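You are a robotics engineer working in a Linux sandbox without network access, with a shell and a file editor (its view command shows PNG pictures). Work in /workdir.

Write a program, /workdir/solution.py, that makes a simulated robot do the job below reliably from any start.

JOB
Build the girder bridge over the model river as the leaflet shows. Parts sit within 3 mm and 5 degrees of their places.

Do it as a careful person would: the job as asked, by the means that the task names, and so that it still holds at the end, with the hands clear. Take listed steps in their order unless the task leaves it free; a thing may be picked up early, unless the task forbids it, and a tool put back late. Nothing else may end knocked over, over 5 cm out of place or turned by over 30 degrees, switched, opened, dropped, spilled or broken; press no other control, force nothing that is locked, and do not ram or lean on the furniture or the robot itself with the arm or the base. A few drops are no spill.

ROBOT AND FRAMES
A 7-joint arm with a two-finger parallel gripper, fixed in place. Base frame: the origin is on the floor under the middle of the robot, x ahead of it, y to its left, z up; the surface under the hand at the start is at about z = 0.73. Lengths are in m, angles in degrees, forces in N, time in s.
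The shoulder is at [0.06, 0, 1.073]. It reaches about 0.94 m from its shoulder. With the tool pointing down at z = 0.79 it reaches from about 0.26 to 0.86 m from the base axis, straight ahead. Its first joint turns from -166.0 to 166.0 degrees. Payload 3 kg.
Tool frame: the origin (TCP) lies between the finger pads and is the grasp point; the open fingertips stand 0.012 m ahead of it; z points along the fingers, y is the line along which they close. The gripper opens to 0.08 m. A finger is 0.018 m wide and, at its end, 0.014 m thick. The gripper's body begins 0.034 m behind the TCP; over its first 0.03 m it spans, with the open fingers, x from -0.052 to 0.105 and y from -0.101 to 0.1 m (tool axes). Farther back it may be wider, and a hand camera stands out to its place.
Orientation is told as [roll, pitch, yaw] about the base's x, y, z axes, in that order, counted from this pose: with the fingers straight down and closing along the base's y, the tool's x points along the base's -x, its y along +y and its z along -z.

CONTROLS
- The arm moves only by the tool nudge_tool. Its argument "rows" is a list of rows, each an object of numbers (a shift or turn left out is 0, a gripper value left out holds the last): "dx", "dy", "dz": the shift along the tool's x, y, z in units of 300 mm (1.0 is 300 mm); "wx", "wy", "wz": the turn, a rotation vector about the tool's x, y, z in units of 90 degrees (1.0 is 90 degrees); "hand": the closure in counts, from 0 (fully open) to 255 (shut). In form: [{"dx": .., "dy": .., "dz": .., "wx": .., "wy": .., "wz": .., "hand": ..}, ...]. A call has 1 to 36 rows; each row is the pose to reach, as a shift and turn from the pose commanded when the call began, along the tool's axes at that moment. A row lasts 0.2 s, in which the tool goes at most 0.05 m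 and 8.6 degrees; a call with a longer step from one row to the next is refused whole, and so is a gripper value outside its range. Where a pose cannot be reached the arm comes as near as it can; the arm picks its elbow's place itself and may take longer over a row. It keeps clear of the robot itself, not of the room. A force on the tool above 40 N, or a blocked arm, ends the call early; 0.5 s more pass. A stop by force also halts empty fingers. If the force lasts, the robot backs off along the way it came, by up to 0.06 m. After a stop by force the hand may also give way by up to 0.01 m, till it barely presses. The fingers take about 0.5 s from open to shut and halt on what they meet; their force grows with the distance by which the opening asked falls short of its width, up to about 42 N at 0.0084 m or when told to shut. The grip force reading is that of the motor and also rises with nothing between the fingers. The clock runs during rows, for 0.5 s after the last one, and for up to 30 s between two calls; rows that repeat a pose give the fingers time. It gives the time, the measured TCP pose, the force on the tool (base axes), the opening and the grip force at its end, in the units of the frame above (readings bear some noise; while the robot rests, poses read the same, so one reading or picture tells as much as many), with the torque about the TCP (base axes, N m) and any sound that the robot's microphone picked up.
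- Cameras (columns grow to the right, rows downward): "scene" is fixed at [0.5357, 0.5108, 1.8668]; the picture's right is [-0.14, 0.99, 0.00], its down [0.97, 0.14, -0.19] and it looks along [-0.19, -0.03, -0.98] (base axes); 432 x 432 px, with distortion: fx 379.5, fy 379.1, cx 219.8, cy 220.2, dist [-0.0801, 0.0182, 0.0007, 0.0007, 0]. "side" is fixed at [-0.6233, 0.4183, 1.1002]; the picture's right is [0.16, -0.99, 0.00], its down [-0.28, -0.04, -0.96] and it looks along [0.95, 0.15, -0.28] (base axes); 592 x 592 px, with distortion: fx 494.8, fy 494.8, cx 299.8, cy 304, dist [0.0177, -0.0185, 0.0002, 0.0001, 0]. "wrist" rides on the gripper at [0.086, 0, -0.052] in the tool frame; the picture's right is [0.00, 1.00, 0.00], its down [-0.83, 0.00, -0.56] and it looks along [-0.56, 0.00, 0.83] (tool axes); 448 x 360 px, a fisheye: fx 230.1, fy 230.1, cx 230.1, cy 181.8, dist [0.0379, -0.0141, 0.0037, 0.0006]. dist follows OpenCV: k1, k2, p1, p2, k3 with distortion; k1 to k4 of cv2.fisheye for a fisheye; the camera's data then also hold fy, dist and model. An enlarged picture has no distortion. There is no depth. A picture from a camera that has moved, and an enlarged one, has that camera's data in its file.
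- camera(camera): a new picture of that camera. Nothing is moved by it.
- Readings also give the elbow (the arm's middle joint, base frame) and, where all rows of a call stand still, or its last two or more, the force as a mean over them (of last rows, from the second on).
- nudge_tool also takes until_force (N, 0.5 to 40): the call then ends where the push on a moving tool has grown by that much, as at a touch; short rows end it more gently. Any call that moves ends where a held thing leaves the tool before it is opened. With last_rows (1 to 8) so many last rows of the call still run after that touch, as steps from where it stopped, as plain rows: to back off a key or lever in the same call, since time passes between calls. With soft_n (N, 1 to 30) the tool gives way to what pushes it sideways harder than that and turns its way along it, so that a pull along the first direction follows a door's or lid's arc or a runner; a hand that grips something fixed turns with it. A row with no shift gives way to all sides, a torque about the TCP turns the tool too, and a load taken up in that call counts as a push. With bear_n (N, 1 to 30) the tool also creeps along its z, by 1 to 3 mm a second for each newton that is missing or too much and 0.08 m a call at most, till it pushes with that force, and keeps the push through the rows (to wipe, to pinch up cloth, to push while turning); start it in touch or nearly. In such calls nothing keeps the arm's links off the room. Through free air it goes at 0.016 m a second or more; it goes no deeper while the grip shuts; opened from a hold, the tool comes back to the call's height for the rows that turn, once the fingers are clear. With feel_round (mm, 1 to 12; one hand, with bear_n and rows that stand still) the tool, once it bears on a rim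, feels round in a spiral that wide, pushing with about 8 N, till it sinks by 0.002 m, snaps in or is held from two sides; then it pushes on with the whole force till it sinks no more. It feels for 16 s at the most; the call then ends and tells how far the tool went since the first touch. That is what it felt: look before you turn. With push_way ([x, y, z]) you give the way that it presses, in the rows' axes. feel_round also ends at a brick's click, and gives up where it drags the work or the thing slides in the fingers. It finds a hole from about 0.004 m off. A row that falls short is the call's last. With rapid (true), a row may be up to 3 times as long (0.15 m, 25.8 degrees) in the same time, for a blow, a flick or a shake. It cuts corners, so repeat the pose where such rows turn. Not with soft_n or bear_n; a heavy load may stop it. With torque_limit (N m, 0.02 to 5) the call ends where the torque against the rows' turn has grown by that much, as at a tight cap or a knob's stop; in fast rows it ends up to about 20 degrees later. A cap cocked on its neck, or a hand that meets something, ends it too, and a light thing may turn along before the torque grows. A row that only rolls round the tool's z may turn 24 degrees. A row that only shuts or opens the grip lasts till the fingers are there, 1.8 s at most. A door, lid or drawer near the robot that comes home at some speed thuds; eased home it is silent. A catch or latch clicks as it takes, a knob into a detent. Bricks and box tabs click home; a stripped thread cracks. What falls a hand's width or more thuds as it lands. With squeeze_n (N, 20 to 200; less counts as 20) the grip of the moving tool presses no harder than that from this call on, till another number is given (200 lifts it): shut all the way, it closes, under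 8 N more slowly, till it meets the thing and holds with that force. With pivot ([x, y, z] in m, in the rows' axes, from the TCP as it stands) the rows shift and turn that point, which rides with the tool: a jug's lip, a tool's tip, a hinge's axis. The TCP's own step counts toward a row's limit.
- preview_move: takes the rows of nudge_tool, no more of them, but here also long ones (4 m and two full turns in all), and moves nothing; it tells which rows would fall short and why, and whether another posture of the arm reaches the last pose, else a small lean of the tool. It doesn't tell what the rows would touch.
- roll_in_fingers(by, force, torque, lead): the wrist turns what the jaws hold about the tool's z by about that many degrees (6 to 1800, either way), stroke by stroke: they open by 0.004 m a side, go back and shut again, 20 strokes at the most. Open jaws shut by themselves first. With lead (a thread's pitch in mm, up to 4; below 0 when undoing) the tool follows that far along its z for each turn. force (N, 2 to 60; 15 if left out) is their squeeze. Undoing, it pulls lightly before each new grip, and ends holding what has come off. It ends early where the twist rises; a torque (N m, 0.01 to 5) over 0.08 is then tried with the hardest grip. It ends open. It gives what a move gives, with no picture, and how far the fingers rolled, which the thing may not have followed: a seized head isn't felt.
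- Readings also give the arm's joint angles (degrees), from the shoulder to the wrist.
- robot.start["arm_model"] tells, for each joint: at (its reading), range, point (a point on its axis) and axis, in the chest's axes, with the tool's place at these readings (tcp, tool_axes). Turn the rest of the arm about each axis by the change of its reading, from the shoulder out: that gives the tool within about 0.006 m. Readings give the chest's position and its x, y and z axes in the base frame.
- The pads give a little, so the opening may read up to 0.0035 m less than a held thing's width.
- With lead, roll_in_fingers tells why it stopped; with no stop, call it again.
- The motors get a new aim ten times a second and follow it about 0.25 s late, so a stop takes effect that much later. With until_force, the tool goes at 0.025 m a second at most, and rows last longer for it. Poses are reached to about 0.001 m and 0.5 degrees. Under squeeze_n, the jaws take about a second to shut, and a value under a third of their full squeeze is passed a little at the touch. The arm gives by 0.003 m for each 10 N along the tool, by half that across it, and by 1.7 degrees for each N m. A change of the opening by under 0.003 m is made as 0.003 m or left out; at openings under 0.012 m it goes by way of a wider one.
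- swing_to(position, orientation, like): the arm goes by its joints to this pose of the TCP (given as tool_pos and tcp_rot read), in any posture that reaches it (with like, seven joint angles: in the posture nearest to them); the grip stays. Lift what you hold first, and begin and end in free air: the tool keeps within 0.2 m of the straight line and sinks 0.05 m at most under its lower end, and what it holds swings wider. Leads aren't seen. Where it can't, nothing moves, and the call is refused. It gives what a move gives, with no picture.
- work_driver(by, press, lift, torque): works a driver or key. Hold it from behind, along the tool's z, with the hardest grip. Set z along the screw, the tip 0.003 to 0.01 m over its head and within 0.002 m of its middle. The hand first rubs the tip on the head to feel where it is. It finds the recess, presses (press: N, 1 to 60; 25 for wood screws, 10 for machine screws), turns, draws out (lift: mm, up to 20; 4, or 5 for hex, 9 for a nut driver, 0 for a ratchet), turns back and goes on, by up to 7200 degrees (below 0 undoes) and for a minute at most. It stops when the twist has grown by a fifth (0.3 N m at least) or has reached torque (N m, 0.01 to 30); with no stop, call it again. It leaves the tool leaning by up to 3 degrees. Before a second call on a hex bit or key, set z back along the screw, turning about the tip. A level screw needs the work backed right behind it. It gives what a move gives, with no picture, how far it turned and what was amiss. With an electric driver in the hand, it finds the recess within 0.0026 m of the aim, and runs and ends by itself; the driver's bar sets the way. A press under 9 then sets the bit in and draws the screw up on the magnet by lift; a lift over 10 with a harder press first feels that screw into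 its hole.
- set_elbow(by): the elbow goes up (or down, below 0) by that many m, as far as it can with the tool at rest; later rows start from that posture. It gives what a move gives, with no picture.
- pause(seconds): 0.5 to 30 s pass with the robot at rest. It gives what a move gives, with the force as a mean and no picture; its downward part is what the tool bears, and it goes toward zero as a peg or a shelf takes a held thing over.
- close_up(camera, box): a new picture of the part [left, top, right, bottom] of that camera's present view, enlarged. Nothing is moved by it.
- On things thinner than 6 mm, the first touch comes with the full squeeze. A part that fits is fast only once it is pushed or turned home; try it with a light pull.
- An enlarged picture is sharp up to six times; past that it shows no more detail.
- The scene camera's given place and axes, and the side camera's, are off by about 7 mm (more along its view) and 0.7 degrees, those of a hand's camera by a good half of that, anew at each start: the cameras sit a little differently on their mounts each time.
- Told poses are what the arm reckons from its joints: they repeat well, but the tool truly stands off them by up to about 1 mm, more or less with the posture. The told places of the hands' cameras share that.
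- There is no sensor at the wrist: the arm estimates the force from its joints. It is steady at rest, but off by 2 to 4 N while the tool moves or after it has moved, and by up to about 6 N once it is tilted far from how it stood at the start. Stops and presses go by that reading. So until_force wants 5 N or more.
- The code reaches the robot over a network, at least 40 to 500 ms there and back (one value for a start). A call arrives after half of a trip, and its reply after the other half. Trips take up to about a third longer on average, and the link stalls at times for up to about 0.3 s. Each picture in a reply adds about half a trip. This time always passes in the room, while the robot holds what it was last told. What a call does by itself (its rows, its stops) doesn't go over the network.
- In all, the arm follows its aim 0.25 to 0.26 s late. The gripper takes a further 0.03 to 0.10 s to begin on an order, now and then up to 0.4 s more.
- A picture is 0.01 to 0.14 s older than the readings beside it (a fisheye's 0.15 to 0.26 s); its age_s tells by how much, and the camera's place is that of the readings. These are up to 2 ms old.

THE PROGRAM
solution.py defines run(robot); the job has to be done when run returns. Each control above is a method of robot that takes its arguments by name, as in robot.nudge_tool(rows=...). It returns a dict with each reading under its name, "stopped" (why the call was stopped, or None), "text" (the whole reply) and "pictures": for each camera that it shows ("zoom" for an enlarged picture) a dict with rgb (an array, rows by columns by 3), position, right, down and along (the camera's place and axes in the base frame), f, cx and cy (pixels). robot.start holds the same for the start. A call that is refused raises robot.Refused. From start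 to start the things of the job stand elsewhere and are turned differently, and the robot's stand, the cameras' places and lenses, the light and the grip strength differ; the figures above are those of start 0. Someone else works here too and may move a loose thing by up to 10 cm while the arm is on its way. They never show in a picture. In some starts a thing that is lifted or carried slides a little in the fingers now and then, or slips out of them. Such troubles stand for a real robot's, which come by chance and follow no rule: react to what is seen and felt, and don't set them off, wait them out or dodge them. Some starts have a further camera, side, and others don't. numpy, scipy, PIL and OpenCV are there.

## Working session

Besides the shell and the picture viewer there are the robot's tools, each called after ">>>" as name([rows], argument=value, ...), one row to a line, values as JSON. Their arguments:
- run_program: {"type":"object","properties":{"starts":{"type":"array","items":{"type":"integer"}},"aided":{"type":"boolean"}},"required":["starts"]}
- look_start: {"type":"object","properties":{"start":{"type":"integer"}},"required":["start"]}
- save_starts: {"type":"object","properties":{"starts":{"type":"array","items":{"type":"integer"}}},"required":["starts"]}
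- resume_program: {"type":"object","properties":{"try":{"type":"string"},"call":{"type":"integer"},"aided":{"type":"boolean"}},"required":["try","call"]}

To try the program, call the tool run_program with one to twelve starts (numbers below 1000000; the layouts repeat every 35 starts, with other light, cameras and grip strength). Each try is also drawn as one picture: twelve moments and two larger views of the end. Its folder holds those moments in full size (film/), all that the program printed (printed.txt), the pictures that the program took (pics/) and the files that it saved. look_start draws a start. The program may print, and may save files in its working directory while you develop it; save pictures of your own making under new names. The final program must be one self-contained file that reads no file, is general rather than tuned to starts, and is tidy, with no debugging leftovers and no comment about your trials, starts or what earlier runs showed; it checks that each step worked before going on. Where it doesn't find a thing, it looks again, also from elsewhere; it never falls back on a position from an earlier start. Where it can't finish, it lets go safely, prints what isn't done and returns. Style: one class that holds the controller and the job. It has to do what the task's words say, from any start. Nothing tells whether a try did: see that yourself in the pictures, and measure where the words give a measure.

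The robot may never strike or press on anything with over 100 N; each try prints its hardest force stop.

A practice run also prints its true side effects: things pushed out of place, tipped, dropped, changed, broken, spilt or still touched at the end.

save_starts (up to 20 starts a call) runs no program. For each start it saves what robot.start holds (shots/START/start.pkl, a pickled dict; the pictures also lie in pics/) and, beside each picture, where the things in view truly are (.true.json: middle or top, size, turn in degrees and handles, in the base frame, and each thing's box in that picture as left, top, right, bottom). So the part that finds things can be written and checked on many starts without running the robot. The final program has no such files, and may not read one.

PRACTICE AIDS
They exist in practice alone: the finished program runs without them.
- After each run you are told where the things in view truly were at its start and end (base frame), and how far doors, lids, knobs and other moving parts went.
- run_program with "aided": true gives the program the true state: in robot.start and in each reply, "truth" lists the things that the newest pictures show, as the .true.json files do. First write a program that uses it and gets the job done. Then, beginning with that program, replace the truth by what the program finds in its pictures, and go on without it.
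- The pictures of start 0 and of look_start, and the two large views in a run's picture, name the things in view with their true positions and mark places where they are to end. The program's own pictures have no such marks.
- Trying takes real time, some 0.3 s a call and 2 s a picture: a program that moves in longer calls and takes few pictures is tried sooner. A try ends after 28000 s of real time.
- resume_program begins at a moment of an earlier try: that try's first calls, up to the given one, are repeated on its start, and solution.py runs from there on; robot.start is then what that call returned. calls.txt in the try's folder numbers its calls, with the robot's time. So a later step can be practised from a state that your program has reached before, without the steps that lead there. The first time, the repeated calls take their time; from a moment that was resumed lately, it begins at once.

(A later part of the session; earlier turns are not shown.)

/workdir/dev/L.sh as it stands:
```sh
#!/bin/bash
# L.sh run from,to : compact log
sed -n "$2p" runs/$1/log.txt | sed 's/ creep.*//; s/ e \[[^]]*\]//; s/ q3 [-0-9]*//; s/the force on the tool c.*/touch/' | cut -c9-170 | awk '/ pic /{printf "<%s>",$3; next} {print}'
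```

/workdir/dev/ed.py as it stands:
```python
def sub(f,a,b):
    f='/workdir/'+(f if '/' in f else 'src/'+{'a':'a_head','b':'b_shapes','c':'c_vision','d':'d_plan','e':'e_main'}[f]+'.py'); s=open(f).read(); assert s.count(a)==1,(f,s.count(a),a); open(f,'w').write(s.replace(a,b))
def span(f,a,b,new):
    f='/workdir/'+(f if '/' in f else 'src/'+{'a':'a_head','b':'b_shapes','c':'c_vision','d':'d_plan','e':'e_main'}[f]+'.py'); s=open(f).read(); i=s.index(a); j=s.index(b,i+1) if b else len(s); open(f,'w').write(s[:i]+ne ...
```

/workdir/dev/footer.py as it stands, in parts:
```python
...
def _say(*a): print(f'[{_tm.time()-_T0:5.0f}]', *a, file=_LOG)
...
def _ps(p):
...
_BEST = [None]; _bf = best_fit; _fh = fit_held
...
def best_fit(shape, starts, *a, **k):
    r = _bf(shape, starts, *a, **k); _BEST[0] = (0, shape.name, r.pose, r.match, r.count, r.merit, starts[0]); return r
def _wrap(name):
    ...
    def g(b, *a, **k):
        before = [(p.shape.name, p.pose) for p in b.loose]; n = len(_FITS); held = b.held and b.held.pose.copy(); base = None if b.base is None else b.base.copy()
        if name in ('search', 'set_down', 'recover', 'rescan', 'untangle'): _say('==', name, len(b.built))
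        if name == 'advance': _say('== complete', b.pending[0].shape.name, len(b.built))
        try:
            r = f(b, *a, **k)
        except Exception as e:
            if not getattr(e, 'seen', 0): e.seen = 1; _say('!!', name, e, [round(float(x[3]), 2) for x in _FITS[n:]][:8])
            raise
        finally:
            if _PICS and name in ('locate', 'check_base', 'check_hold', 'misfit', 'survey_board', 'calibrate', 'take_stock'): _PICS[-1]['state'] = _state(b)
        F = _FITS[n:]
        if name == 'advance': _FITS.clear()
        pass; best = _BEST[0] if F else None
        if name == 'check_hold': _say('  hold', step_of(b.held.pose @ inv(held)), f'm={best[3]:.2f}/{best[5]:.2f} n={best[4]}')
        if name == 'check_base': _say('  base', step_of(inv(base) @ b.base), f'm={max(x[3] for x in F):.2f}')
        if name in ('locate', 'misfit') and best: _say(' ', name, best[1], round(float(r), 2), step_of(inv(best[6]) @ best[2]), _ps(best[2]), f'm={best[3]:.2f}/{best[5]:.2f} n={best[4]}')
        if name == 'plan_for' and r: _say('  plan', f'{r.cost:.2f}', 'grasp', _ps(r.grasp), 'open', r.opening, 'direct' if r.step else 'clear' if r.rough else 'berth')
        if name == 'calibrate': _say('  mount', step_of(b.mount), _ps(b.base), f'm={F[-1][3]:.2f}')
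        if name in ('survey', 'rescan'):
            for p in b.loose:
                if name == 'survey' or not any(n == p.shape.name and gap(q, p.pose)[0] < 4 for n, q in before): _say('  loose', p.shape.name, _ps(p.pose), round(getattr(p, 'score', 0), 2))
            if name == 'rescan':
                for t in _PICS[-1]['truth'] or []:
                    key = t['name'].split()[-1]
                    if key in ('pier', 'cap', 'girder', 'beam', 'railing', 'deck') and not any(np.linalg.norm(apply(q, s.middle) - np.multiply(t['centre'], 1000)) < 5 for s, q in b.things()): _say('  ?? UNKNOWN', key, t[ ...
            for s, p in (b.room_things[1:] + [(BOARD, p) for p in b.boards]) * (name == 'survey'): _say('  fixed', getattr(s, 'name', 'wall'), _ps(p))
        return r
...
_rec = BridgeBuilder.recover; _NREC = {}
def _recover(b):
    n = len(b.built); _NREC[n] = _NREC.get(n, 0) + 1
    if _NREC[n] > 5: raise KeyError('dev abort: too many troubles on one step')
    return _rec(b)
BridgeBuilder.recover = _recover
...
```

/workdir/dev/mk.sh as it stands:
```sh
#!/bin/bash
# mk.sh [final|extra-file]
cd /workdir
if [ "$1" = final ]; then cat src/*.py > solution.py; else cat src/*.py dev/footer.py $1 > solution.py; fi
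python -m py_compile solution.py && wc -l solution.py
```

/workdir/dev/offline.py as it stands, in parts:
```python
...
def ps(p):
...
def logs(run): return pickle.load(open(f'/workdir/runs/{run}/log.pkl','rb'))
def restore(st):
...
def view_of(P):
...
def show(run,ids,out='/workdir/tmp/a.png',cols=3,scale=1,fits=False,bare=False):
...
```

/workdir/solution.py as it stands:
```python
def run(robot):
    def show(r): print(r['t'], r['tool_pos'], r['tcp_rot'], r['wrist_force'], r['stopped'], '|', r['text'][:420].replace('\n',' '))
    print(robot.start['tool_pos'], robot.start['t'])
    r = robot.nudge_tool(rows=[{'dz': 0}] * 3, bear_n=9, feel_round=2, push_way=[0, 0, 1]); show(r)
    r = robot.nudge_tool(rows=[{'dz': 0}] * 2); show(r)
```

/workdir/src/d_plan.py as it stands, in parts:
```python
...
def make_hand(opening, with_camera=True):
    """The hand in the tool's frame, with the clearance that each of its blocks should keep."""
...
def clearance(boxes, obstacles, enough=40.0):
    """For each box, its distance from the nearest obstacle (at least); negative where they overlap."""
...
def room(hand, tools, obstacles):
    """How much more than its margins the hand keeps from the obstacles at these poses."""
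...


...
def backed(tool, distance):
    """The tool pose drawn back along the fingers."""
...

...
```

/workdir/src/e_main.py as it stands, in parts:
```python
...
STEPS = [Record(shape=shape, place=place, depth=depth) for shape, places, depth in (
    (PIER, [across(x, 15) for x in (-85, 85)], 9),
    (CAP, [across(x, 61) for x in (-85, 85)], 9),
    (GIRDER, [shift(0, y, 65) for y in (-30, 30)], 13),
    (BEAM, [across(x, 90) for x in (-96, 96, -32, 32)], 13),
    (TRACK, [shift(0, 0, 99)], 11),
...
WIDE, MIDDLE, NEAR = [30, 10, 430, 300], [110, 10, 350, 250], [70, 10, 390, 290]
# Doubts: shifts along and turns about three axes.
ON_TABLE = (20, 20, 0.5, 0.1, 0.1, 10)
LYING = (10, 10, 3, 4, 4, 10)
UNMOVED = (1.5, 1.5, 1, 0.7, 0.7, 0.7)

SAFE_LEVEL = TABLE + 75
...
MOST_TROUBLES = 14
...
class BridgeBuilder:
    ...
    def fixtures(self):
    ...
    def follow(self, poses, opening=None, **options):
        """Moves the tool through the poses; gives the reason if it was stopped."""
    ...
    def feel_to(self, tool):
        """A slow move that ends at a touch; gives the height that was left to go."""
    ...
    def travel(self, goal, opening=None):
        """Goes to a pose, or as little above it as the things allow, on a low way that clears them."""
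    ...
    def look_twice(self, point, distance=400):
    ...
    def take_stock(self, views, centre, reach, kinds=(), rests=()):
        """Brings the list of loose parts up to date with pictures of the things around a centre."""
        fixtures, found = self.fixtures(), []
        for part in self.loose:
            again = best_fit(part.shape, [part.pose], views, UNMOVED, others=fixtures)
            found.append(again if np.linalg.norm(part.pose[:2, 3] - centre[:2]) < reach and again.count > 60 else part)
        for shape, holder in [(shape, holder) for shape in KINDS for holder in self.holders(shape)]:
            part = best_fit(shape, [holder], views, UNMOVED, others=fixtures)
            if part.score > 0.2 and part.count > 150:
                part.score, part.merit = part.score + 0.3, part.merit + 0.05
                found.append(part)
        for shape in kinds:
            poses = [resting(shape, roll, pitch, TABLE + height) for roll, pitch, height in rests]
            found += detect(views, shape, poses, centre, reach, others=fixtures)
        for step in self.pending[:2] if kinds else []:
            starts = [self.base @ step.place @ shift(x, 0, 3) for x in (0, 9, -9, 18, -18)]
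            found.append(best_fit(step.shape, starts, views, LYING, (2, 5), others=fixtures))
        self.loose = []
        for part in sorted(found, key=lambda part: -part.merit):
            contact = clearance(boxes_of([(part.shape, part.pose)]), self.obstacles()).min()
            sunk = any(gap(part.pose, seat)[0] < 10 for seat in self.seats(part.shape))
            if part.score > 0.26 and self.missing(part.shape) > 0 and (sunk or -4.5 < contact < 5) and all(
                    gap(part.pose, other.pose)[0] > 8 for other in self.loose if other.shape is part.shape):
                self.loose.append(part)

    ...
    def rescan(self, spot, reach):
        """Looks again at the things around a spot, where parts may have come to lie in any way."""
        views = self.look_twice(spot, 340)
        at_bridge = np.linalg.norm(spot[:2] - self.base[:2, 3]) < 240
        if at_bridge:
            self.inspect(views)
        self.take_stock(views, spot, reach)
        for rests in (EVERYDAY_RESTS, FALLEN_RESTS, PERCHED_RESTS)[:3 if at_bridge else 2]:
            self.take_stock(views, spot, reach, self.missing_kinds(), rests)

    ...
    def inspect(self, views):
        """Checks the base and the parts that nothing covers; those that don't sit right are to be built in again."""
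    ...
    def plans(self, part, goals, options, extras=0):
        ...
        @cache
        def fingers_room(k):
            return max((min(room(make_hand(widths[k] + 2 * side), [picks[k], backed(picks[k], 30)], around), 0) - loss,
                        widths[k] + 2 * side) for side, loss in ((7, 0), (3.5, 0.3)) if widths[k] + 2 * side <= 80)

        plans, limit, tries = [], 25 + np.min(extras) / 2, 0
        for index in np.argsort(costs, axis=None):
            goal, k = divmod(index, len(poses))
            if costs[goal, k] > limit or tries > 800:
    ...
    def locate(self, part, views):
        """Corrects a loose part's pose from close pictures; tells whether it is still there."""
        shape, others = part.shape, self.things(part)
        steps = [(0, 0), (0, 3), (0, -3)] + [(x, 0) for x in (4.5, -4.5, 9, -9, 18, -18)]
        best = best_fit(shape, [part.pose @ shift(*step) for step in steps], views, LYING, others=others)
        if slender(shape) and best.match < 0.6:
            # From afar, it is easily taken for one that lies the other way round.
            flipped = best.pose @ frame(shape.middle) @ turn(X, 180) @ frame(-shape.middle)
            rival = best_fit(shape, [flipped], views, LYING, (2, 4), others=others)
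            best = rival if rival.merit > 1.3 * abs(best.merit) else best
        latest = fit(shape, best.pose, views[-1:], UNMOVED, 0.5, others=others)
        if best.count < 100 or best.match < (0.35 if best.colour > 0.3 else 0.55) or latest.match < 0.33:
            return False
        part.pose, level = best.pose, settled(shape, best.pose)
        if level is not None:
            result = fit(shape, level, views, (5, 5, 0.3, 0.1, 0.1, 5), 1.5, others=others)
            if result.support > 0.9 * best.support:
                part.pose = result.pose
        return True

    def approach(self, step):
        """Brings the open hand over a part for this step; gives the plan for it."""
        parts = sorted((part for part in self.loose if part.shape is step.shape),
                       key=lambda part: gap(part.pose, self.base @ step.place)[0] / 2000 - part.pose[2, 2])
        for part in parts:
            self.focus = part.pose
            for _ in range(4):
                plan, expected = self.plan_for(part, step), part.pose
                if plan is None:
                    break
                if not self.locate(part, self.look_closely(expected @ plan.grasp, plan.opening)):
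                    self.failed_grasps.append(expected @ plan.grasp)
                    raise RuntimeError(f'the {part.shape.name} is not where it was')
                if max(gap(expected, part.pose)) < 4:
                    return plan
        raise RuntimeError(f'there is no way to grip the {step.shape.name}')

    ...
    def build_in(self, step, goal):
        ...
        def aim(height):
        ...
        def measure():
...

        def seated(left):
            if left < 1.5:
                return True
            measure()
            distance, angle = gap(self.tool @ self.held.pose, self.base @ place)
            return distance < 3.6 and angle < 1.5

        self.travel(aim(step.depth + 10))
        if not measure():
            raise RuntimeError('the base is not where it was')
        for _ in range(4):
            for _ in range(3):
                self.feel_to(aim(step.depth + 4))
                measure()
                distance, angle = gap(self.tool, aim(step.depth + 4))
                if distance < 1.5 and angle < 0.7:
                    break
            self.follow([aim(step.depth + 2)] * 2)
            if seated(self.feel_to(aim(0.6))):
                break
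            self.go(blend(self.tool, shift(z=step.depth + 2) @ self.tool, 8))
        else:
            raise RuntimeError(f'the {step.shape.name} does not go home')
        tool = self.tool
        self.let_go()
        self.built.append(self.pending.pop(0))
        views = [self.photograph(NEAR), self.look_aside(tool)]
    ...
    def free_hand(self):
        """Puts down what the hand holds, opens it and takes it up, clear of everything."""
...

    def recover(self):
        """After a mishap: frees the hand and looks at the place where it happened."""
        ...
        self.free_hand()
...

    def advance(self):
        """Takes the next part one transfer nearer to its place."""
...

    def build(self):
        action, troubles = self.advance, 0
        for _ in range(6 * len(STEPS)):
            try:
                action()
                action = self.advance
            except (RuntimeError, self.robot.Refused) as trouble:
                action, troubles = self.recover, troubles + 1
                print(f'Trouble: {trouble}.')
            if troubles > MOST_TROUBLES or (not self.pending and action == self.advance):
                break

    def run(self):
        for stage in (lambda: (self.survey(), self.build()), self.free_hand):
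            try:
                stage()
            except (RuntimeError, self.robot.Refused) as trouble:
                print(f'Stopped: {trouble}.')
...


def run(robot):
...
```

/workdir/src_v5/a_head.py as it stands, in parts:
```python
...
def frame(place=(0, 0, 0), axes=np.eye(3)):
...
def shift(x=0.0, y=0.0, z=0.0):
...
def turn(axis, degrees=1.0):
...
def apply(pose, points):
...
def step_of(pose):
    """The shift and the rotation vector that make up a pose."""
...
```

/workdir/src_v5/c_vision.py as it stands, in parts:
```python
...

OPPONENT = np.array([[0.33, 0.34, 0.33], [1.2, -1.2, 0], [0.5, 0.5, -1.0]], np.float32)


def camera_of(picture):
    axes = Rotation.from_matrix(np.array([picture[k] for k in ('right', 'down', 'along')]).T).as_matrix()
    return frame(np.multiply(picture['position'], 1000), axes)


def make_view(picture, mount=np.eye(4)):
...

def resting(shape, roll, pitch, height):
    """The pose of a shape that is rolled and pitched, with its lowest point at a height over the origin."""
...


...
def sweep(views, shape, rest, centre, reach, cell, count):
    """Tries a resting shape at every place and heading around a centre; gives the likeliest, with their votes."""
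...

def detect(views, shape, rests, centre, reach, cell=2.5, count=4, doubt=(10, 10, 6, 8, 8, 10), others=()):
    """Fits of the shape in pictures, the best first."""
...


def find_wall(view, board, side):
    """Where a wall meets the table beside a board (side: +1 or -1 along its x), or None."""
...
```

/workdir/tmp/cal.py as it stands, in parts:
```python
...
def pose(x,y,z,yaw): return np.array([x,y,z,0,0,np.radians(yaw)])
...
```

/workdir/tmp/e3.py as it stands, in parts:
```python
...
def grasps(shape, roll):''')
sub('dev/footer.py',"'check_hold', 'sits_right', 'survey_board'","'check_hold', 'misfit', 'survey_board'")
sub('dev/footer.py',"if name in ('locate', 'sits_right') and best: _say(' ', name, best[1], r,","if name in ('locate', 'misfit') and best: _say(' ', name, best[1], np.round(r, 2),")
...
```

>>> resume_program(try="025_start250", call=79)

```text
start 250: the program ran to its end; ended at 127 s after 2 calls; force stops 1, the hardest at 40 N; side effects: gb pier b is still touched; picture: runs/026_start250/film.png
truly, at the start (base frame, m): river base middle [0.412, 0.468, 0.742], turned 30.0 degrees; stone pier middle [0.069, 0.648, 0.765], turned -44.0 degrees; pier cap middle [0.258, 0.633, 0.746], turned -153.0 degrees; plate girder middle [0.293, 0.749, 0.757], turned -54.0 degrees; cross beam middle [0.218, 0.574, 0.748], turned 38.0 degrees; cross beam middle [0.138, 0.772, 0.748], turned -140.0 degrees; bridge railing middle [0.259, 0.724, 0.758], turned -54.0 degrees; stone pier middle [0.592, 0.093, 0.765], turned 123.0 degrees; pier cap middle [0.544, 0.173, 0.746], turned -45.0 degrees; plate girder middle [0.675, 0.345, 0.757], turned -45.0 degrees; cross beam middle [0.499, 0.218, 0.748], turned -45.0 degrees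; cross beam middle [0.463, 0.255, 0.748], turned -45.0 degrees; bridge railing middle [0.646, 0.315, 0.758], turned -45.0 degrees; track deck middle [0.599, 0.269, 0.747], turned -45.0 degrees; bridge parts board middle [0.199, 0.68, 0.743], turned -54.0 degrees
truly, at the end (base frame, m): river base middle [0.412, 0.467, 0.742], turned 30.0 degrees; stone pier middle [0.338, 0.425, 0.773], turned 29.0 degrees; pier cap middle [0.258, 0.633, 0.746], turned -153.0 degrees; plate girder middle [0.293, 0.749, 0.757], turned -54.0 degrees; cross beam middle [0.218, 0.574, 0.748], turned 38.0 degrees; cross beam middle [0.138, 0.772, 0.748], turned -140.0 degrees; bridge railing middle [0.259, 0.724, 0.758], turned -54.0 degrees; stone pier middle [0.485, 0.509, 0.774], turned -151.0 degrees; pier cap middle [0.544, 0.173, 0.746], turned -45.0 degrees; plate girder middle [0.675, 0.345, 0.757], turned -45.0 degrees; cross beam middle [0.499, 0.218, 0.748], turned -45.0 degrees; cross beam middle [0.463, 0.255, 0.748], turned -45.0 degrees; bridge railing middle [0.646, 0.315, 0.758], turned -45.0 degrees; track deck middle [0.599, 0.269, 0.747], turned -45.0 degrees; bridge leaflet middle [0.659, 0.658, 0.863], turned -42.0 degrees; bridge deck board middle [0.593, 0.263, 0.743], turned -45.0 degrees
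[0.4854, 0.512, 0.7888] 119.1
125.6 [0.485, 0.5099, 0.784] [-0.9, -0.2, 119.4] [1.3, -2.3, -0.8] stopped in row 3: it sank and bears again, or is held from two sides; the commanded pose is now the measured one | t: 125.6 tool_pos: [0.485, 0.5099, 0.784] tcp_rot: [-0.9, -0.2, 119.4] wrist_force: [1.3, -2.3, -0.8] mean force: [0.61, -2.85, 6.52] torque: [-0.16, 0.05, -0.02] width: 0.0319 finger_force: 34.4 joint angles: [28.7, 46.5, 23.3, 98.9, -27.0, 39.3, -52.9] elbow: [0.291, 0.1638, 1.2359] joints allow a turn about the tool's z of: [220.0, -170.0] the tool went since the first touch: [-0.0004, -0.0022, 0.0005] chest posit
126.6 [0.4849, 0.51, 0.7841] [-0.9, -0.1, 119.4] [1.0, -3.2, -1.1] None | t: 126.6 tool_pos: [0.4849, 0.51, 0.7841] tcp_rot: [-0.9, -0.1, 119.4] wrist_force: [1.0, -3.2, -1.1] mean force: [1.15, -3.08, -0.91] torque: [-0.22, 0.05, 0.01] width: 0.0319 finger_force: 33.6 joint angles: [28.8, 46.4, 23.3, 98.9, -27.0, 39.4, -52.8] elbow: [0.291, 0.1638, 1.2359] joints allow a turn about the tool's z of: [220.0, -170.0] chest position: [0.0001, 0.0, 1.0731] chest axes: [[1.0, 0.0, 0.0], [0.0, 1
```

```bash
cd /workdir; dev/L.sh 025_start262 516,640 | grep -v "nudge\|set_e\|hold\| base " | cut -c1-160; python - <<'E'
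import sys; sys.path.insert(0,'/workdir/dev')
from offline import *
P,F=logs('025_start262')
ids=[i for i,p in enumerate(P) if 2153<p['t']<2800]
print([(i,P[i]['where']) for i in ids])
E
```

```text
** DROP railing 8 14
!! build_in drop railing []
== recover 11
== rescan 11
  misfit track 0.48 [-0.4 0.2 -0.6 0.8 0.5 0.1] [458.3 540.2 829.6][0.7 0.4 -50.4] m=0.63/0.24 n=1206
  misfit railing inf [-10.7 1 2.2 2.3 0.9 -0.1] [417.6 520 833.4][2.3 0.9 -50.5] m=0.26/0.00 n=724
  ?? UNKNOWN railing [0.567, 0.421, 0.813] -48.0 38
== complete railing 11
  plan 10.20 grasp [0 10.5 24][90 0 0] open 42.0 clear
<110>  locate railing 1.0 [-0.1 -4 -1.8 -9 0.2 -1] [22.7 748 742.8][-95 -4.7 -82.4] m=0.30/0.03 n=1468
== set_down 11
== rescan 11
<112>  ?? UNKNOWN railing [0.567, 0.421, 0.813] -48.0 38
== complete railing 11
  plan 19.99 grasp [0 13.5 24][90 0 35] open 42.0 berth
<114>  locate railing 1.0 [-0.1 -4.5 -1.9 -10.5 0.1 -0.3] [152.5 602.6 744.6][-97.5 -0.2 -109.3] m=0.27/0.01 n=1471
== set_down 11
<117>  STOOD? railing believed tilt 0.1 [574.8 217.6 839.8] [([0.576, 0.219, 0.84], 90), ([0.567, 0.421, 0.813], 38)]
== complete railing 11
  plan 6.23 grasp [-28 0 33][180 40 180] open 19.0 direct
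<119>  locate railing 1.0 [1.6 1 0.1 1 0.7 0] [588.5 230.4 838.9][-158.3 89.5 67.6] m=0.27/0.01 n=1033
  misfit railing 2.65 [-0.5 -1.4 5.4 -0.7 3 0.6] [423.3 511.3 835.5][-0.7 3.1 -49.7] m=0.52/0.11 n=940
!! build_in the railing does not seem to sit right [0.59, 0.71, 0.29, 0.62, 0.29, 0.33, 0.33, 0.7]
== recover 12
== rescan 12
  misfit track 0.37 [-0.3 0.1 -0.5 0.2 0.4 0.1] [457.9 540.2 829.2][0.2 0.4 -50.4] m=0.62/0.24 n=1305
  misfit railing 2.76 [-0.1 -1.2 5.9 0.2 3 0.6] [422.3 510.6 836.6][0.3 2.9 -49.9] m=0.66/0.22 n=1118
  misfit railing 2.76 [-0.1 -1.2 5.9 0.2 3 0.6] [422.3 510.6 836.6][0.3 2.9 -49.9] m=0.66/0.22 n=1118
  loose railing [422.3 510.6 836.6][0.3 3 -49.9] 0.53
  ?? UNKNOWN railing [0.567, 0.421, 0.813] -47.0 38
== complete railing 11
  plan 1.38 grasp [42 0 30][180 0 0] open 19.0 direct
[(107, 'look'), (108, 'look'), (109, 'look_aside'), (110, 'look_closely'), (111, 'look'), (112, 'look'), (113, 'look_aside'), (114, 'look_closely'), (115, 'set_down'), (116, 'set_down'), (117, '_let_go'), (118, 'look_aside'), (119, 'look_closely'), (120, 'measure'), (121, 'magnify'), (122, 'measure'), (123, 'magnify'), (124, 'measure'), (125, 'magnify'), (126, 'measure'), (127, 'magnify'), (128, 'build_in'), (129, 'look_aside'), (130, 'look'), (131, 'look')]
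```

```bash
cd /workdir; python - <<'E'
import sys; sys.path.insert(0,'/workdir/dev')
from offline import *
P,F=logs('025_start262')
for i in range(30,112,1):
    if P[i]['where']=='look': print(i,[(t['centre'],t['tilt']) for t in P[i]['truth'] if 'railing' in t['name']])
show('025_start262',[107,108,130,131],cols=4)
E
```

```text
39 [([0.257, 0.762, 0.758], 14), ([0.692, 0.348, 0.758], 0)]
40 [([0.257, 0.762, 0.758], 14), ([0.692, 0.348, 0.758], 0)]
49 [([0.258, 0.762, 0.758], 9), ([0.692, 0.348, 0.758], 0)]
50 [([0.258, 0.762, 0.758], 9), ([0.692, 0.348, 0.758], 0)]
53 [([0.062, 0.755, 0.753], 2), ([0.692, 0.348, 0.758], 0)]
54 [([0.062, 0.755, 0.753], 2), ([0.692, 0.348, 0.758], 0)]
57 [([0.043, 0.753, 0.74], 94), ([0.692, 0.348, 0.758], 0)]
58 [([0.043, 0.753, 0.74], 94), ([0.692, 0.348, 0.758], 0)]
63 [([0.043, 0.753, 0.74], 94), ([0.692, 0.348, 0.758], 0)]
64 [([0.043, 0.753, 0.74], 94), ([0.692, 0.348, 0.758], 0)]
97 [([0.043, 0.753, 0.74], 94), ([0.692, 0.348, 0.758], 0)]
98 [([0.043, 0.753, 0.74], 94), ([0.692, 0.348, 0.758], 0)]
107 [([0.043, 0.753, 0.74], 94), ([0.567, 0.421, 0.813], 38)]
108 [([0.043, 0.753, 0.74], 94), ([0.567, 0.421, 0.813], 38)]
111 [([0.172, 0.598, 0.741], 91), ([0.567, 0.421, 0.813], 38)]
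```

View /workdir/tmp/a.png

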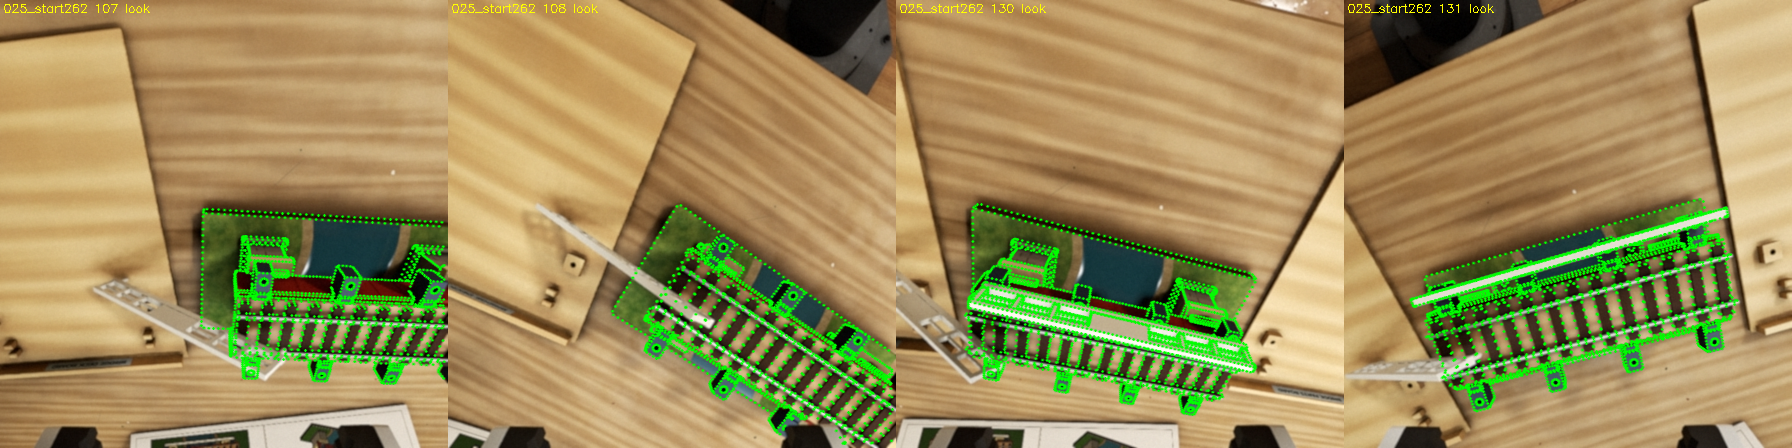

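```bash
cd /workdir; dev/L.sh 025_start243 581,585 | cut -c1-150; dev/L.sh 025_start250 646,650 | cut -c1-150; dev/L.sh 025_start262 459,464 | cut -c1-150; dev/mk.sh; cat > tmp/lean.py <<'E'
import sys; sys.path.insert(0,'/workdir/dev')
from offline import *
P,F=logs('025_start262')
for i in (108,131):
    b=restore(P[i]['state']); views=[view_of(P[i-1]),view_of(P[i])]; c=np.array([567,421,813.])
    for pitch,h in ((35,15),(-35,15),(35,6),(-35,6),(40,6),(-40,6),(30,6),(45,6)):
        rest=resting(RAILING,0,pitch,TABLE+h); t0=time.time()
        g=sweep(views,RAILING,rest,c,200,2.5,4)
        out=[]
        for v,p in g[:2]:
            r=best_fit(RAILING,[p],views,(10,10,6,8,8,10),(1.5,4),others=b.fixtures())
            out.append(f'v={v:.2f} d={np.linalg.norm(apply(p,RAILING.middle)-c):.0f}->{np.linalg.norm(apply(r.pose,RAILING.middle)-c):.0f} m={r.match:.2f} c={r.colour:.2f}')
        print(i,pitch,h,out,f'{time.time()-t0:.1f}')
E
python tmp/lean.py
```

```text
  locate railing 1.0 [0 -6.5 -1.5 -15.7 0 0.1] [590.6 190.2 746][-98.5 -0.3 -45.5] m=0.30/0.03 n=1459
  #455 nudge 2 [] t=663.5 [615.3 178 791.6] [8.7, 34.2, -40.6] F [0 -1 0] w 42.2 q [40 9 106 32 55 30] 
  #456 nudge 5 ['until'] t=666.2 [601.3 198.7 757.4] [8.6, 34.2, -40.6] F [-2 1 1] w 42.2 q [43 10 107 33 51 29] stopped in row 5: touch
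  #457 nudge 2 ['squee'] t=667.9 [601.8 198.3 757.9] [8.9, 34.6, -40.5] F [-3 1 4] w 0.0 q [43 10 107 33 51 29] 
!! pick the fingers did not close on the railing []
  locate girder 1.0 [0.7 -1.1 -5.2 -2.3 -0.2 0.5] [110.8 685.7 741.2][-91.1 0.5 -24.1] m=0.48/0.17 n=820
  #510 nudge 2 [] t=1003.1 [73.5 726.4 793.3] [0.0, 30.2, 155.6] F [-1 -1 0] w 45.1 q [67 20 56 -44 81 -44] 
  #511 nudge 5 ['until'] t=1005.4 [93.5 718 755] [-0.4, 29.8, 156.0] F [-2 0 0] w 45.1 q [68 19 60 -46 75 -43] 
  #512 nudge 2 ['squee'] t=1006.6 [93.3 718.2 755.7] [-0.3, 29.7, 156.0] F [-1 1 1] w 22.8 q [68 19 60 -46 76 -43] 
!! pick the fingers did not close on the girder []
  #364 nudge 9 [] t=762.5 [650.1 299.5 817.9] [0.8, -0.2, 137.6] F [0 0 2] w 64.5 q [43 24 99 -23 44 -97] 
<96>  locate track 1.0 [-0.4 -0.4 0.8 4 0.3 -0.7] [648.6 297.5 754.5][-176.1 -0.6 138.5] m=0.35/0.01 n=428
  #366 nudge 2 [] t=765.6 [648.4 297.9 797.4] [0.1, 0.0, 137.7] F [2 1 2] w 64.5 q [44 23 100 -24 41 -96] 
  #367 nudge 5 ['until'] t=768.4 [648.4 299.3 764.9] [0.0, -0.1, 138.0] F [1 1 0] w 64.5 q [48 22 98 -26 38 -96] stopped in row 5: touch
!! pick the fingers met something beside the track []
1588 solution.py
108 35 15 ['v=1.17 d=4->4 m=0.40 c=0.62', 'v=1.17 d=130->130 m=0.25 c=0.21'] 3.0
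108 -35 15 ['v=1.20 d=5->6 m=0.37 c=0.60', 'v=1.09 d=126->128 m=0.24 c=0.15'] 0.6
108 35 6 ['v=1.24 d=5->3 m=0.38 c=0.76', 'v=1.18 d=161->164 m=0.33 c=0.40'] 0.5
108 -35 6 ['v=1.22 d=5->4 m=0.37 c=0.75', 'v=1.11 d=145->148 m=0.32 c=0.28'] 0.4
108 40 6 ['v=1.06 d=36->34 m=0.23 c=0.49', 'v=1.03 d=20->18 m=0.30 c=0.47'] 0.4
108 -40 6 ['v=1.08 d=27->26 m=0.27 c=0.53', 'v=1.03 d=8->4 m=0.33 c=0.73'] 0.3
108 30 6 ['v=1.23 d=181->185 m=0.37 c=0.40', 'v=1.22 d=142->145 m=0.40 c=0.10'] 0.3
108 45 6 ['v=1.03 d=69->68 m=0.13 c=0.26', 'v=1.01 d=27->27 m=0.28 c=0.49'] 0.5
131 35 15 ['v=1.31 d=185->185 m=0.37 c=0.06', 'v=1.28 d=132->134 m=0.37 c=0.61'] 2.8
131 -35 15 ['v=1.27 d=184->184 m=0.26 c=0.41', 'v=1.24 d=147->146 m=0.25 c=0.33'] 0.6
131 35 6 ['v=1.31 d=165->165 m=0.38 c=0.55', 'v=1.29 d=184->184 m=0.37 c=0.61'] 0.6
131 -35 6 ['v=1.26 d=165->165 m=0.40 c=0.55', 'v=1.25 d=184->182 m=0.35 c=0.61'] 0.4
131 40 6 ['v=1.23 d=143->146 m=0.35 c=0.38', 'v=1.02 d=192->188 m=0.29 c=0.56'] 0.3
131 -40 6 ['v=1.22 d=143->148 m=0.35 c=0.43', 'v=1.04 d=140->140 m=0.31 c=0.05'] 0.3
131 30 6 ['v=1.28 d=151->153 m=0.39 c=0.20', 'v=1.27 d=132->127 m=0.45 c=0.38'] 0.3
131 45 6 ['v=1.16 d=143->149 m=0.35 c=0.40', 'v=1.06 d=103->105 m=0.21 c=0.18'] 0.5
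```

```bash
cd /workdir; cat > tmp/lean2.py <<'E'
import sys; sys.path.insert(0,'/workdir/dev')
from offline import *
P,F=logs('025_start262')
def swung(shape,pose,v): return pose@frame(shape.middle)@turn(v)@frame(-shape.middle)
for i in (108,):
    b=restore(P[i]['state']); views=[view_of(P[i-1]),view_of(P[i])]; c=np.array([567,421,813.])
    rests=[resting(RAILING,r,p,TABLE+h) for r,p,h in PERCHED_RESTS]
    t0=time.time(); R=detect(views,RAILING,rests,np.array([560,430,0]),200,others=b.fixtures()); print(time.time()-t0)
    for r in R[:5]:
        print(f'd={np.linalg.norm(apply(r.pose,RAILING.middle)-c):.0f} m={r.match:.2f} c={r.colour:.2f} merit={r.merit:.3f}',ps(r.pose))
        for it in range(2):
            t0=time.time(); r=best_fit(RAILING,[swung(RAILING,r.pose,v) for v in (0*X,14*X,-14*X,3*Y,-3*Y)]+[shift(z=z)@r.pose for z in (4,-4)],views,(10,10,6,8,8,10),(2,),others=b.fixtures())
            print(f'    d={np.linalg.norm(apply(r.pose,RAILING.middle)-c):.0f} m={r.match:.2f} c={r.colour:.2f} merit={r.merit:.3f}',ps(r.pose),f'{time.time()-t0:.1f}')
E
python tmp/lean2.py
```

```text
30.99370050430298
d=4 m=0.40 c=0.61 merit=0.069 [560.2 426.3 799.5][  1.  37. -48.]
    d=2 m=0.48 c=0.73 merit=0.118 [559.  428.  798.1][  1.  39. -48.] 0.4
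    d=2 m=0.48 c=0.73 merit=0.122 [559.  428.  798.1][  1.  39. -48.] 0.4
d=6 m=0.36 c=0.60 merit=0.051 [561.1 424.8 801.1][ -1. -35. 132.]
    d=5 m=0.38 c=0.59 merit=0.059 [560.6 425.6 800.2][ -1. -36. 132.] 0.4
    d=4 m=0.40 c=0.61 merit=0.068 [560.2 426.2 799.5][ -1. -36. 132.] 0.4
d=11 m=0.34 c=0.70 merit=0.048 [575.8 407.9 837.6][180. -36. 132.]
    d=12 m=0.41 c=0.66 merit=0.078 [576.5 406.6 838. ][179. -39. 132.] 0.4
    d=12 m=0.41 c=0.66 merit=0.078 [576.5 406.4 838. ][179. -39. 132.] 0.4
d=153 m=0.47 c=0.47 merit=0.028 [452.8 519.9 856.8][171.  -0. 130.]
    d=153 m=0.48 c=0.47 merit=0.027 [452.6 519.9 856.8][170.  -0. 130.] 0.2
    d=153 m=0.47 c=0.47 merit=0.027 [452.7 519.8 856.8][170.  -0. 130.] 0.3
d=148 m=0.43 c=0.46 merit=0.018 [458.5 515.7 803.6][  5. -11. -51.]
    d=150 m=0.47 c=0.57 merit=0.023 [457.  517.6 804.3][  5. -11. -51.] 0.3
    d=151 m=0.46 c=0.45 merit=0.024 [456.1 517.6 809.5][  4.  -8. -51.] 0.3
```

```bash
cd /workdir; python - <<'E'
import sys; sys.path.insert(0,'/workdir/dev')
from ed import *
sub('c','''def resting(shape, roll, pitch, height):''','''def swung(shape, pose, vector):
    """The pose turned about the middle of the shape."""
    return pose @ frame(shape.middle) @ turn(vector) @ frame(-shape.middle)


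def resting(shape, roll, pitch, height):''')
sub('c','''def find_wall(''','''def polish(found, views, others):
    """Tries a doubtful fit of a fallen part again, tilted and lifted a little."""
    if found.score > 0.48:
        return found
    starts = [swung(found.shape, found.pose, vector) for vector in (0 * X, 14 * X, -14 * X, 3 * Y, -3 * Y)]
    starts += [shift(z=z) @ found.pose for z in (4, -4)]
    return best_fit(found.shape, starts, views, FALLEN, others=others)


def find_wall(''')
sub('c','doubt=(10, 10, 6, 8, 8, 10), others=()):','doubt=FALLEN, others=()):')
sub('c','''OPPONENT = np.array([[0.33, 0.34, 0.33], [1.2, -1.2, 0], [0.5, 0.5, -1.0]], np.float32)
''','''OPPONENT = np.array([[0.33, 0.34, 0.33], [1.2, -1.2, 0], [0.5, 0.5, -1.0]], np.float32)

# Doubts: shifts along and turns about three axes.
ON_TABLE = (20, 20, 0.5, 0.1, 0.1, 10)
LYING = (10, 10, 3, 4, 4, 10)
FALLEN = (10, 10, 6, 8, 8, 10)
UNMOVED = (1.5, 1.5, 1, 0.7, 0.7, 0.7)
''')
sub('e','''# Doubts: shifts along and turns about three axes.
ON_TABLE = (20, 20, 0.5, 0.1, 0.1, 10)
LYING = (10, 10, 3, 4, 4, 10)
UNMOVED = (1.5, 1.5, 1, 0.7, 0.7, 0.7)
''','')
sub('e','''            found += detect(views, shape, poses, centre, reach, others=fixtures)
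''','''            fits = detect(views, shape, poses, centre, reach, others=fixtures)
            found += [polish(one, views, fixtures) for one in fits[:3]] + fits[3:]
''')
sub('e','''            flipped = best.pose @ frame(shape.middle) @ turn(X, 180) @ frame(-shape.middle)
            rival = best_fit(shape, [flipped], views, LYING, (2, 4), others=others)
''','''            rival = best_fit(shape, [swung(shape, best.pose, 180 * X)], views, LYING, (2, 4), others=others)
''')
sub('e','''        at_bridge = np.linalg.norm(spot[:2] - self.base[:2, 3]) < 240
        if at_bridge:
            self.inspect(views)
''','''        from_bridge = np.linalg.norm(spot[:2] - self.base[:2, 3])
        if from_bridge < 240:
            self.inspect(views if from_bridge < 60 else self.look_twice(self.base[:3, 3], 340))
''')
sub('e','[:3 if at_bridge else 2]:','[:3 if from_bridge < 240 else 2]:')
span('e','''        def seated(left):''','''        self.travel(aim(step.depth + 10))''','''        def seated():
            if self.tool[2, 3] - aim(0)[2, 3] < 2.1:
                return True
            measure()
            distance, angle = gap(self.tool @ self.held.pose, self.base @ place)
            return distance < 3.6 and angle < 1.5

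        def feel_round():
            self.follow([self.tool] * 3, bear_n=9, feel_round=2, push_way=(-self.tool[2, :3]).tolist())
            return seated()

''')
sub('e','''        for _ in range(4):
            for _ in range(3):
                self.feel_to(aim(step.depth + 4))''','''        for attempt in range(4):
            for _ in range(3):
                self.feel_to(aim(step.depth + 4))''')
sub('e','''            if seated(self.feel_to(aim(0.6))):
''','''            self.feel_to(aim(0.6))
            if seated() or (attempt and feel_round()):
''')
sub('e','''        def fingers_room(k):
            return max((min(room(make_hand(widths[k] + 2 * side), [picks[k], backed(picks[k], 30)], around), 0) - loss,
                        widths[k] + 2 * side) for side, loss in ((7, 0), (3.5, 0.3)) if widths[k] + 2 * side <= 80)
''','''        def fingers_room(k):
            between_jaws = picks[k, None, :3, 3], picks[k, None, :3, :3], np.array([[PAD_HALF, widths[k] / 2, 10]])
            if clearance(between_jaws, elsewhere)[0] < -1:
                return -np.inf, None
            return max((min(room(make_hand(widths[k] + 2 * side), [picks[k], backed(picks[k], 30)], around), 0) - loss,
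                        widths[k] + 2 * side) for side, loss in ((7, 0), (3.5, 0.3)) if widths[k] + 2 * side <= 80)
''')
span('e','''    def recover(self):''','''    def advance(self):''','''    def recover(self, thorough):
        """After a mishap: frees the hand and looks at the place where it happened, if need be at all the rest too."""
        places = [self.focus]
        if self.held:
            self.free_hand()
            places.append(self.focus)
        self.free_hand()
        for pose in reversed(places + self.boards * thorough):
            self.rescan(pose[:3, 3], 200)

''')
span('e','''    def build(self):''','''    def run(self):''','''    def build(self):
        amiss, troubles = False, []
        for _ in range(6 * len(STEPS)):
            try:
                if amiss:
                    self.recover(thorough=troubles.count(len(self.built)) % 3 == 0)
                else:
                    self.advance()
                amiss = False
            except (RuntimeError, self.robot.Refused) as trouble:
                amiss = True
                troubles.append(len(self.built))
                print(f'Trouble: {trouble}.')
            if len(troubles) > MOST_TROUBLES or not (self.pending or amiss):
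                break

''')
sub('dev/footer.py','''def _recover(b):''','''def _recover(b, **k):''')
sub('dev/footer.py','''    return _rec(b)''','''    return _rec(b, **k)''')
sub('dev/footer.py','''        if name in ('locate', 'misfit') and best: _say(' ', name, best[1], round(float(r), 2), step_of(inv(best[6]) @ best[2]), _ps(best[2]), f'm={best[3]:.2f}/{best[5]:.2f} n={best[4]}')''',
'''        if name in ('locate', 'misfit') and best:
            for best in _BEST[1:]: _say(' ', name, best[1], round(float(r), 2), step_of(inv(best[6]) @ best[2]), _ps(best[2]), f'm={best[3]:.2f}/{best[5]:.2f} n={best[4]}')''')
sub('dev/footer.py','''r.count, r.merit, starts[0]); return r''','''r.count, r.merit, starts[0]); _BEST.append(_BEST[0]); return r''')
sub('dev/footer.py','''        if name == 'advance': _say('== complete',''','''        del _BEST[1:]
        if name == 'advance': _say('== complete',''')
sub('dev/footer.py','''"'''[:0]+'''b.pending[0].shape.name, len(b.built))''','''b.pending[0].shape.name, len(b.built))''')
E
sed -n '/def free_hand/,/def advance/p' src/e_main.py
```

```text
    def free_hand(self):
        """Puts down what the hand holds, opens it and takes it up, clear of everything."""
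        if self.held:
            self.follow(blend(self.tool, raised(self.tool, 15), 8))
            part = Record(shape=self.held.shape, pose=self.tool @ self.held.pose)
            berths = self.berths(part, [(90 * round(roll_of(part.pose) / 90), 0)])
            plans = self.plans(part, berths, [np.zeros(1), [self.opening], inv(self.held.pose)[None]])
            self.set_down(plans[0].goal if plans else self.held.origin)
        elif self.opening > 2.5:
            self.follow([self.tool] * 2, self.opening + 7)
        self.follow(blend(self.tool, self.above(self.tool, TABLE + 170), 20))
        if strain(self.tool) > 1:
            self.follow(blend(self.tool, frame(0.2 * (SHOULDER - self.tool[:3, 3])) @ self.tool))

    def recover(self, thorough):
        """After a mishap: frees the hand and looks at the place where it happened, if need be at all the rest too."""
        places = [self.focus]
        if self.held:
            self.free_hand()
            places.append(self.focus)
        self.free_hand()
        for pose in reversed(places + self.boards * thorough):
            self.rescan(pose[:3, 3], 200)

    def advance(self):
```

```bash
cd /workdir; python - <<'E'
import sys; sys.path.insert(0,'/workdir/dev')
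from ed import *
span('e','''        places = [self.focus]''','''    def advance(self):''','''        mishap, holding = self.focus, self.held is not None
        self.free_hand()
        for pose in self.boards * thorough + [self.focus] * holding + [mishap]:
            self.rescan(pose[:3, 3], 200)

''')
E
dev/mk.sh; timeout 500 python dev/offline.py 0 3 21 24 2>&1 | cut -c1-220
```

```text
1617 solution.py
0 pi:0.3 piS:9.5/p45 pi:4.1/p60 ca:0.2 ca:0.2 gi:0.3 gi:3.5/p30 cr:0.4 cr:0.2 cr:0.3 cr:0.1 tr:1.4 ra:1.6 ra:2.0/p10 6s
3 pi:0.3 pi:7.9/p22 ca:1.0 ca:0.2 gi:1.2/p10 gi:0.3 cr:0.1 cr:0.0 cr:0.3 crS:14.5 crS:8.6/p60 cr:2.0/p30 tr:1.3 ra:1.3 ra:1.5 24s
21 pi:0.5 piS:12.4/p50 pi:5.8/p35 ca:1.0 ca:0.1 gi:0.2 gi:3.4/p30 cr:0.2 cr:0.1 cr:0.1 cr:0.2 tr:1.3 ra:1.3 ra:1.9/p10 6s
24 pi:0.2 pi:0.4 ca:2.0 ca:0.3 gi:3.2/p20 gi:1.9/p20 cr:0.2 cr:0.2 cr:0.2 cr:0.0 tr:1.3 ra:1.5 ra:1.4 2s
```

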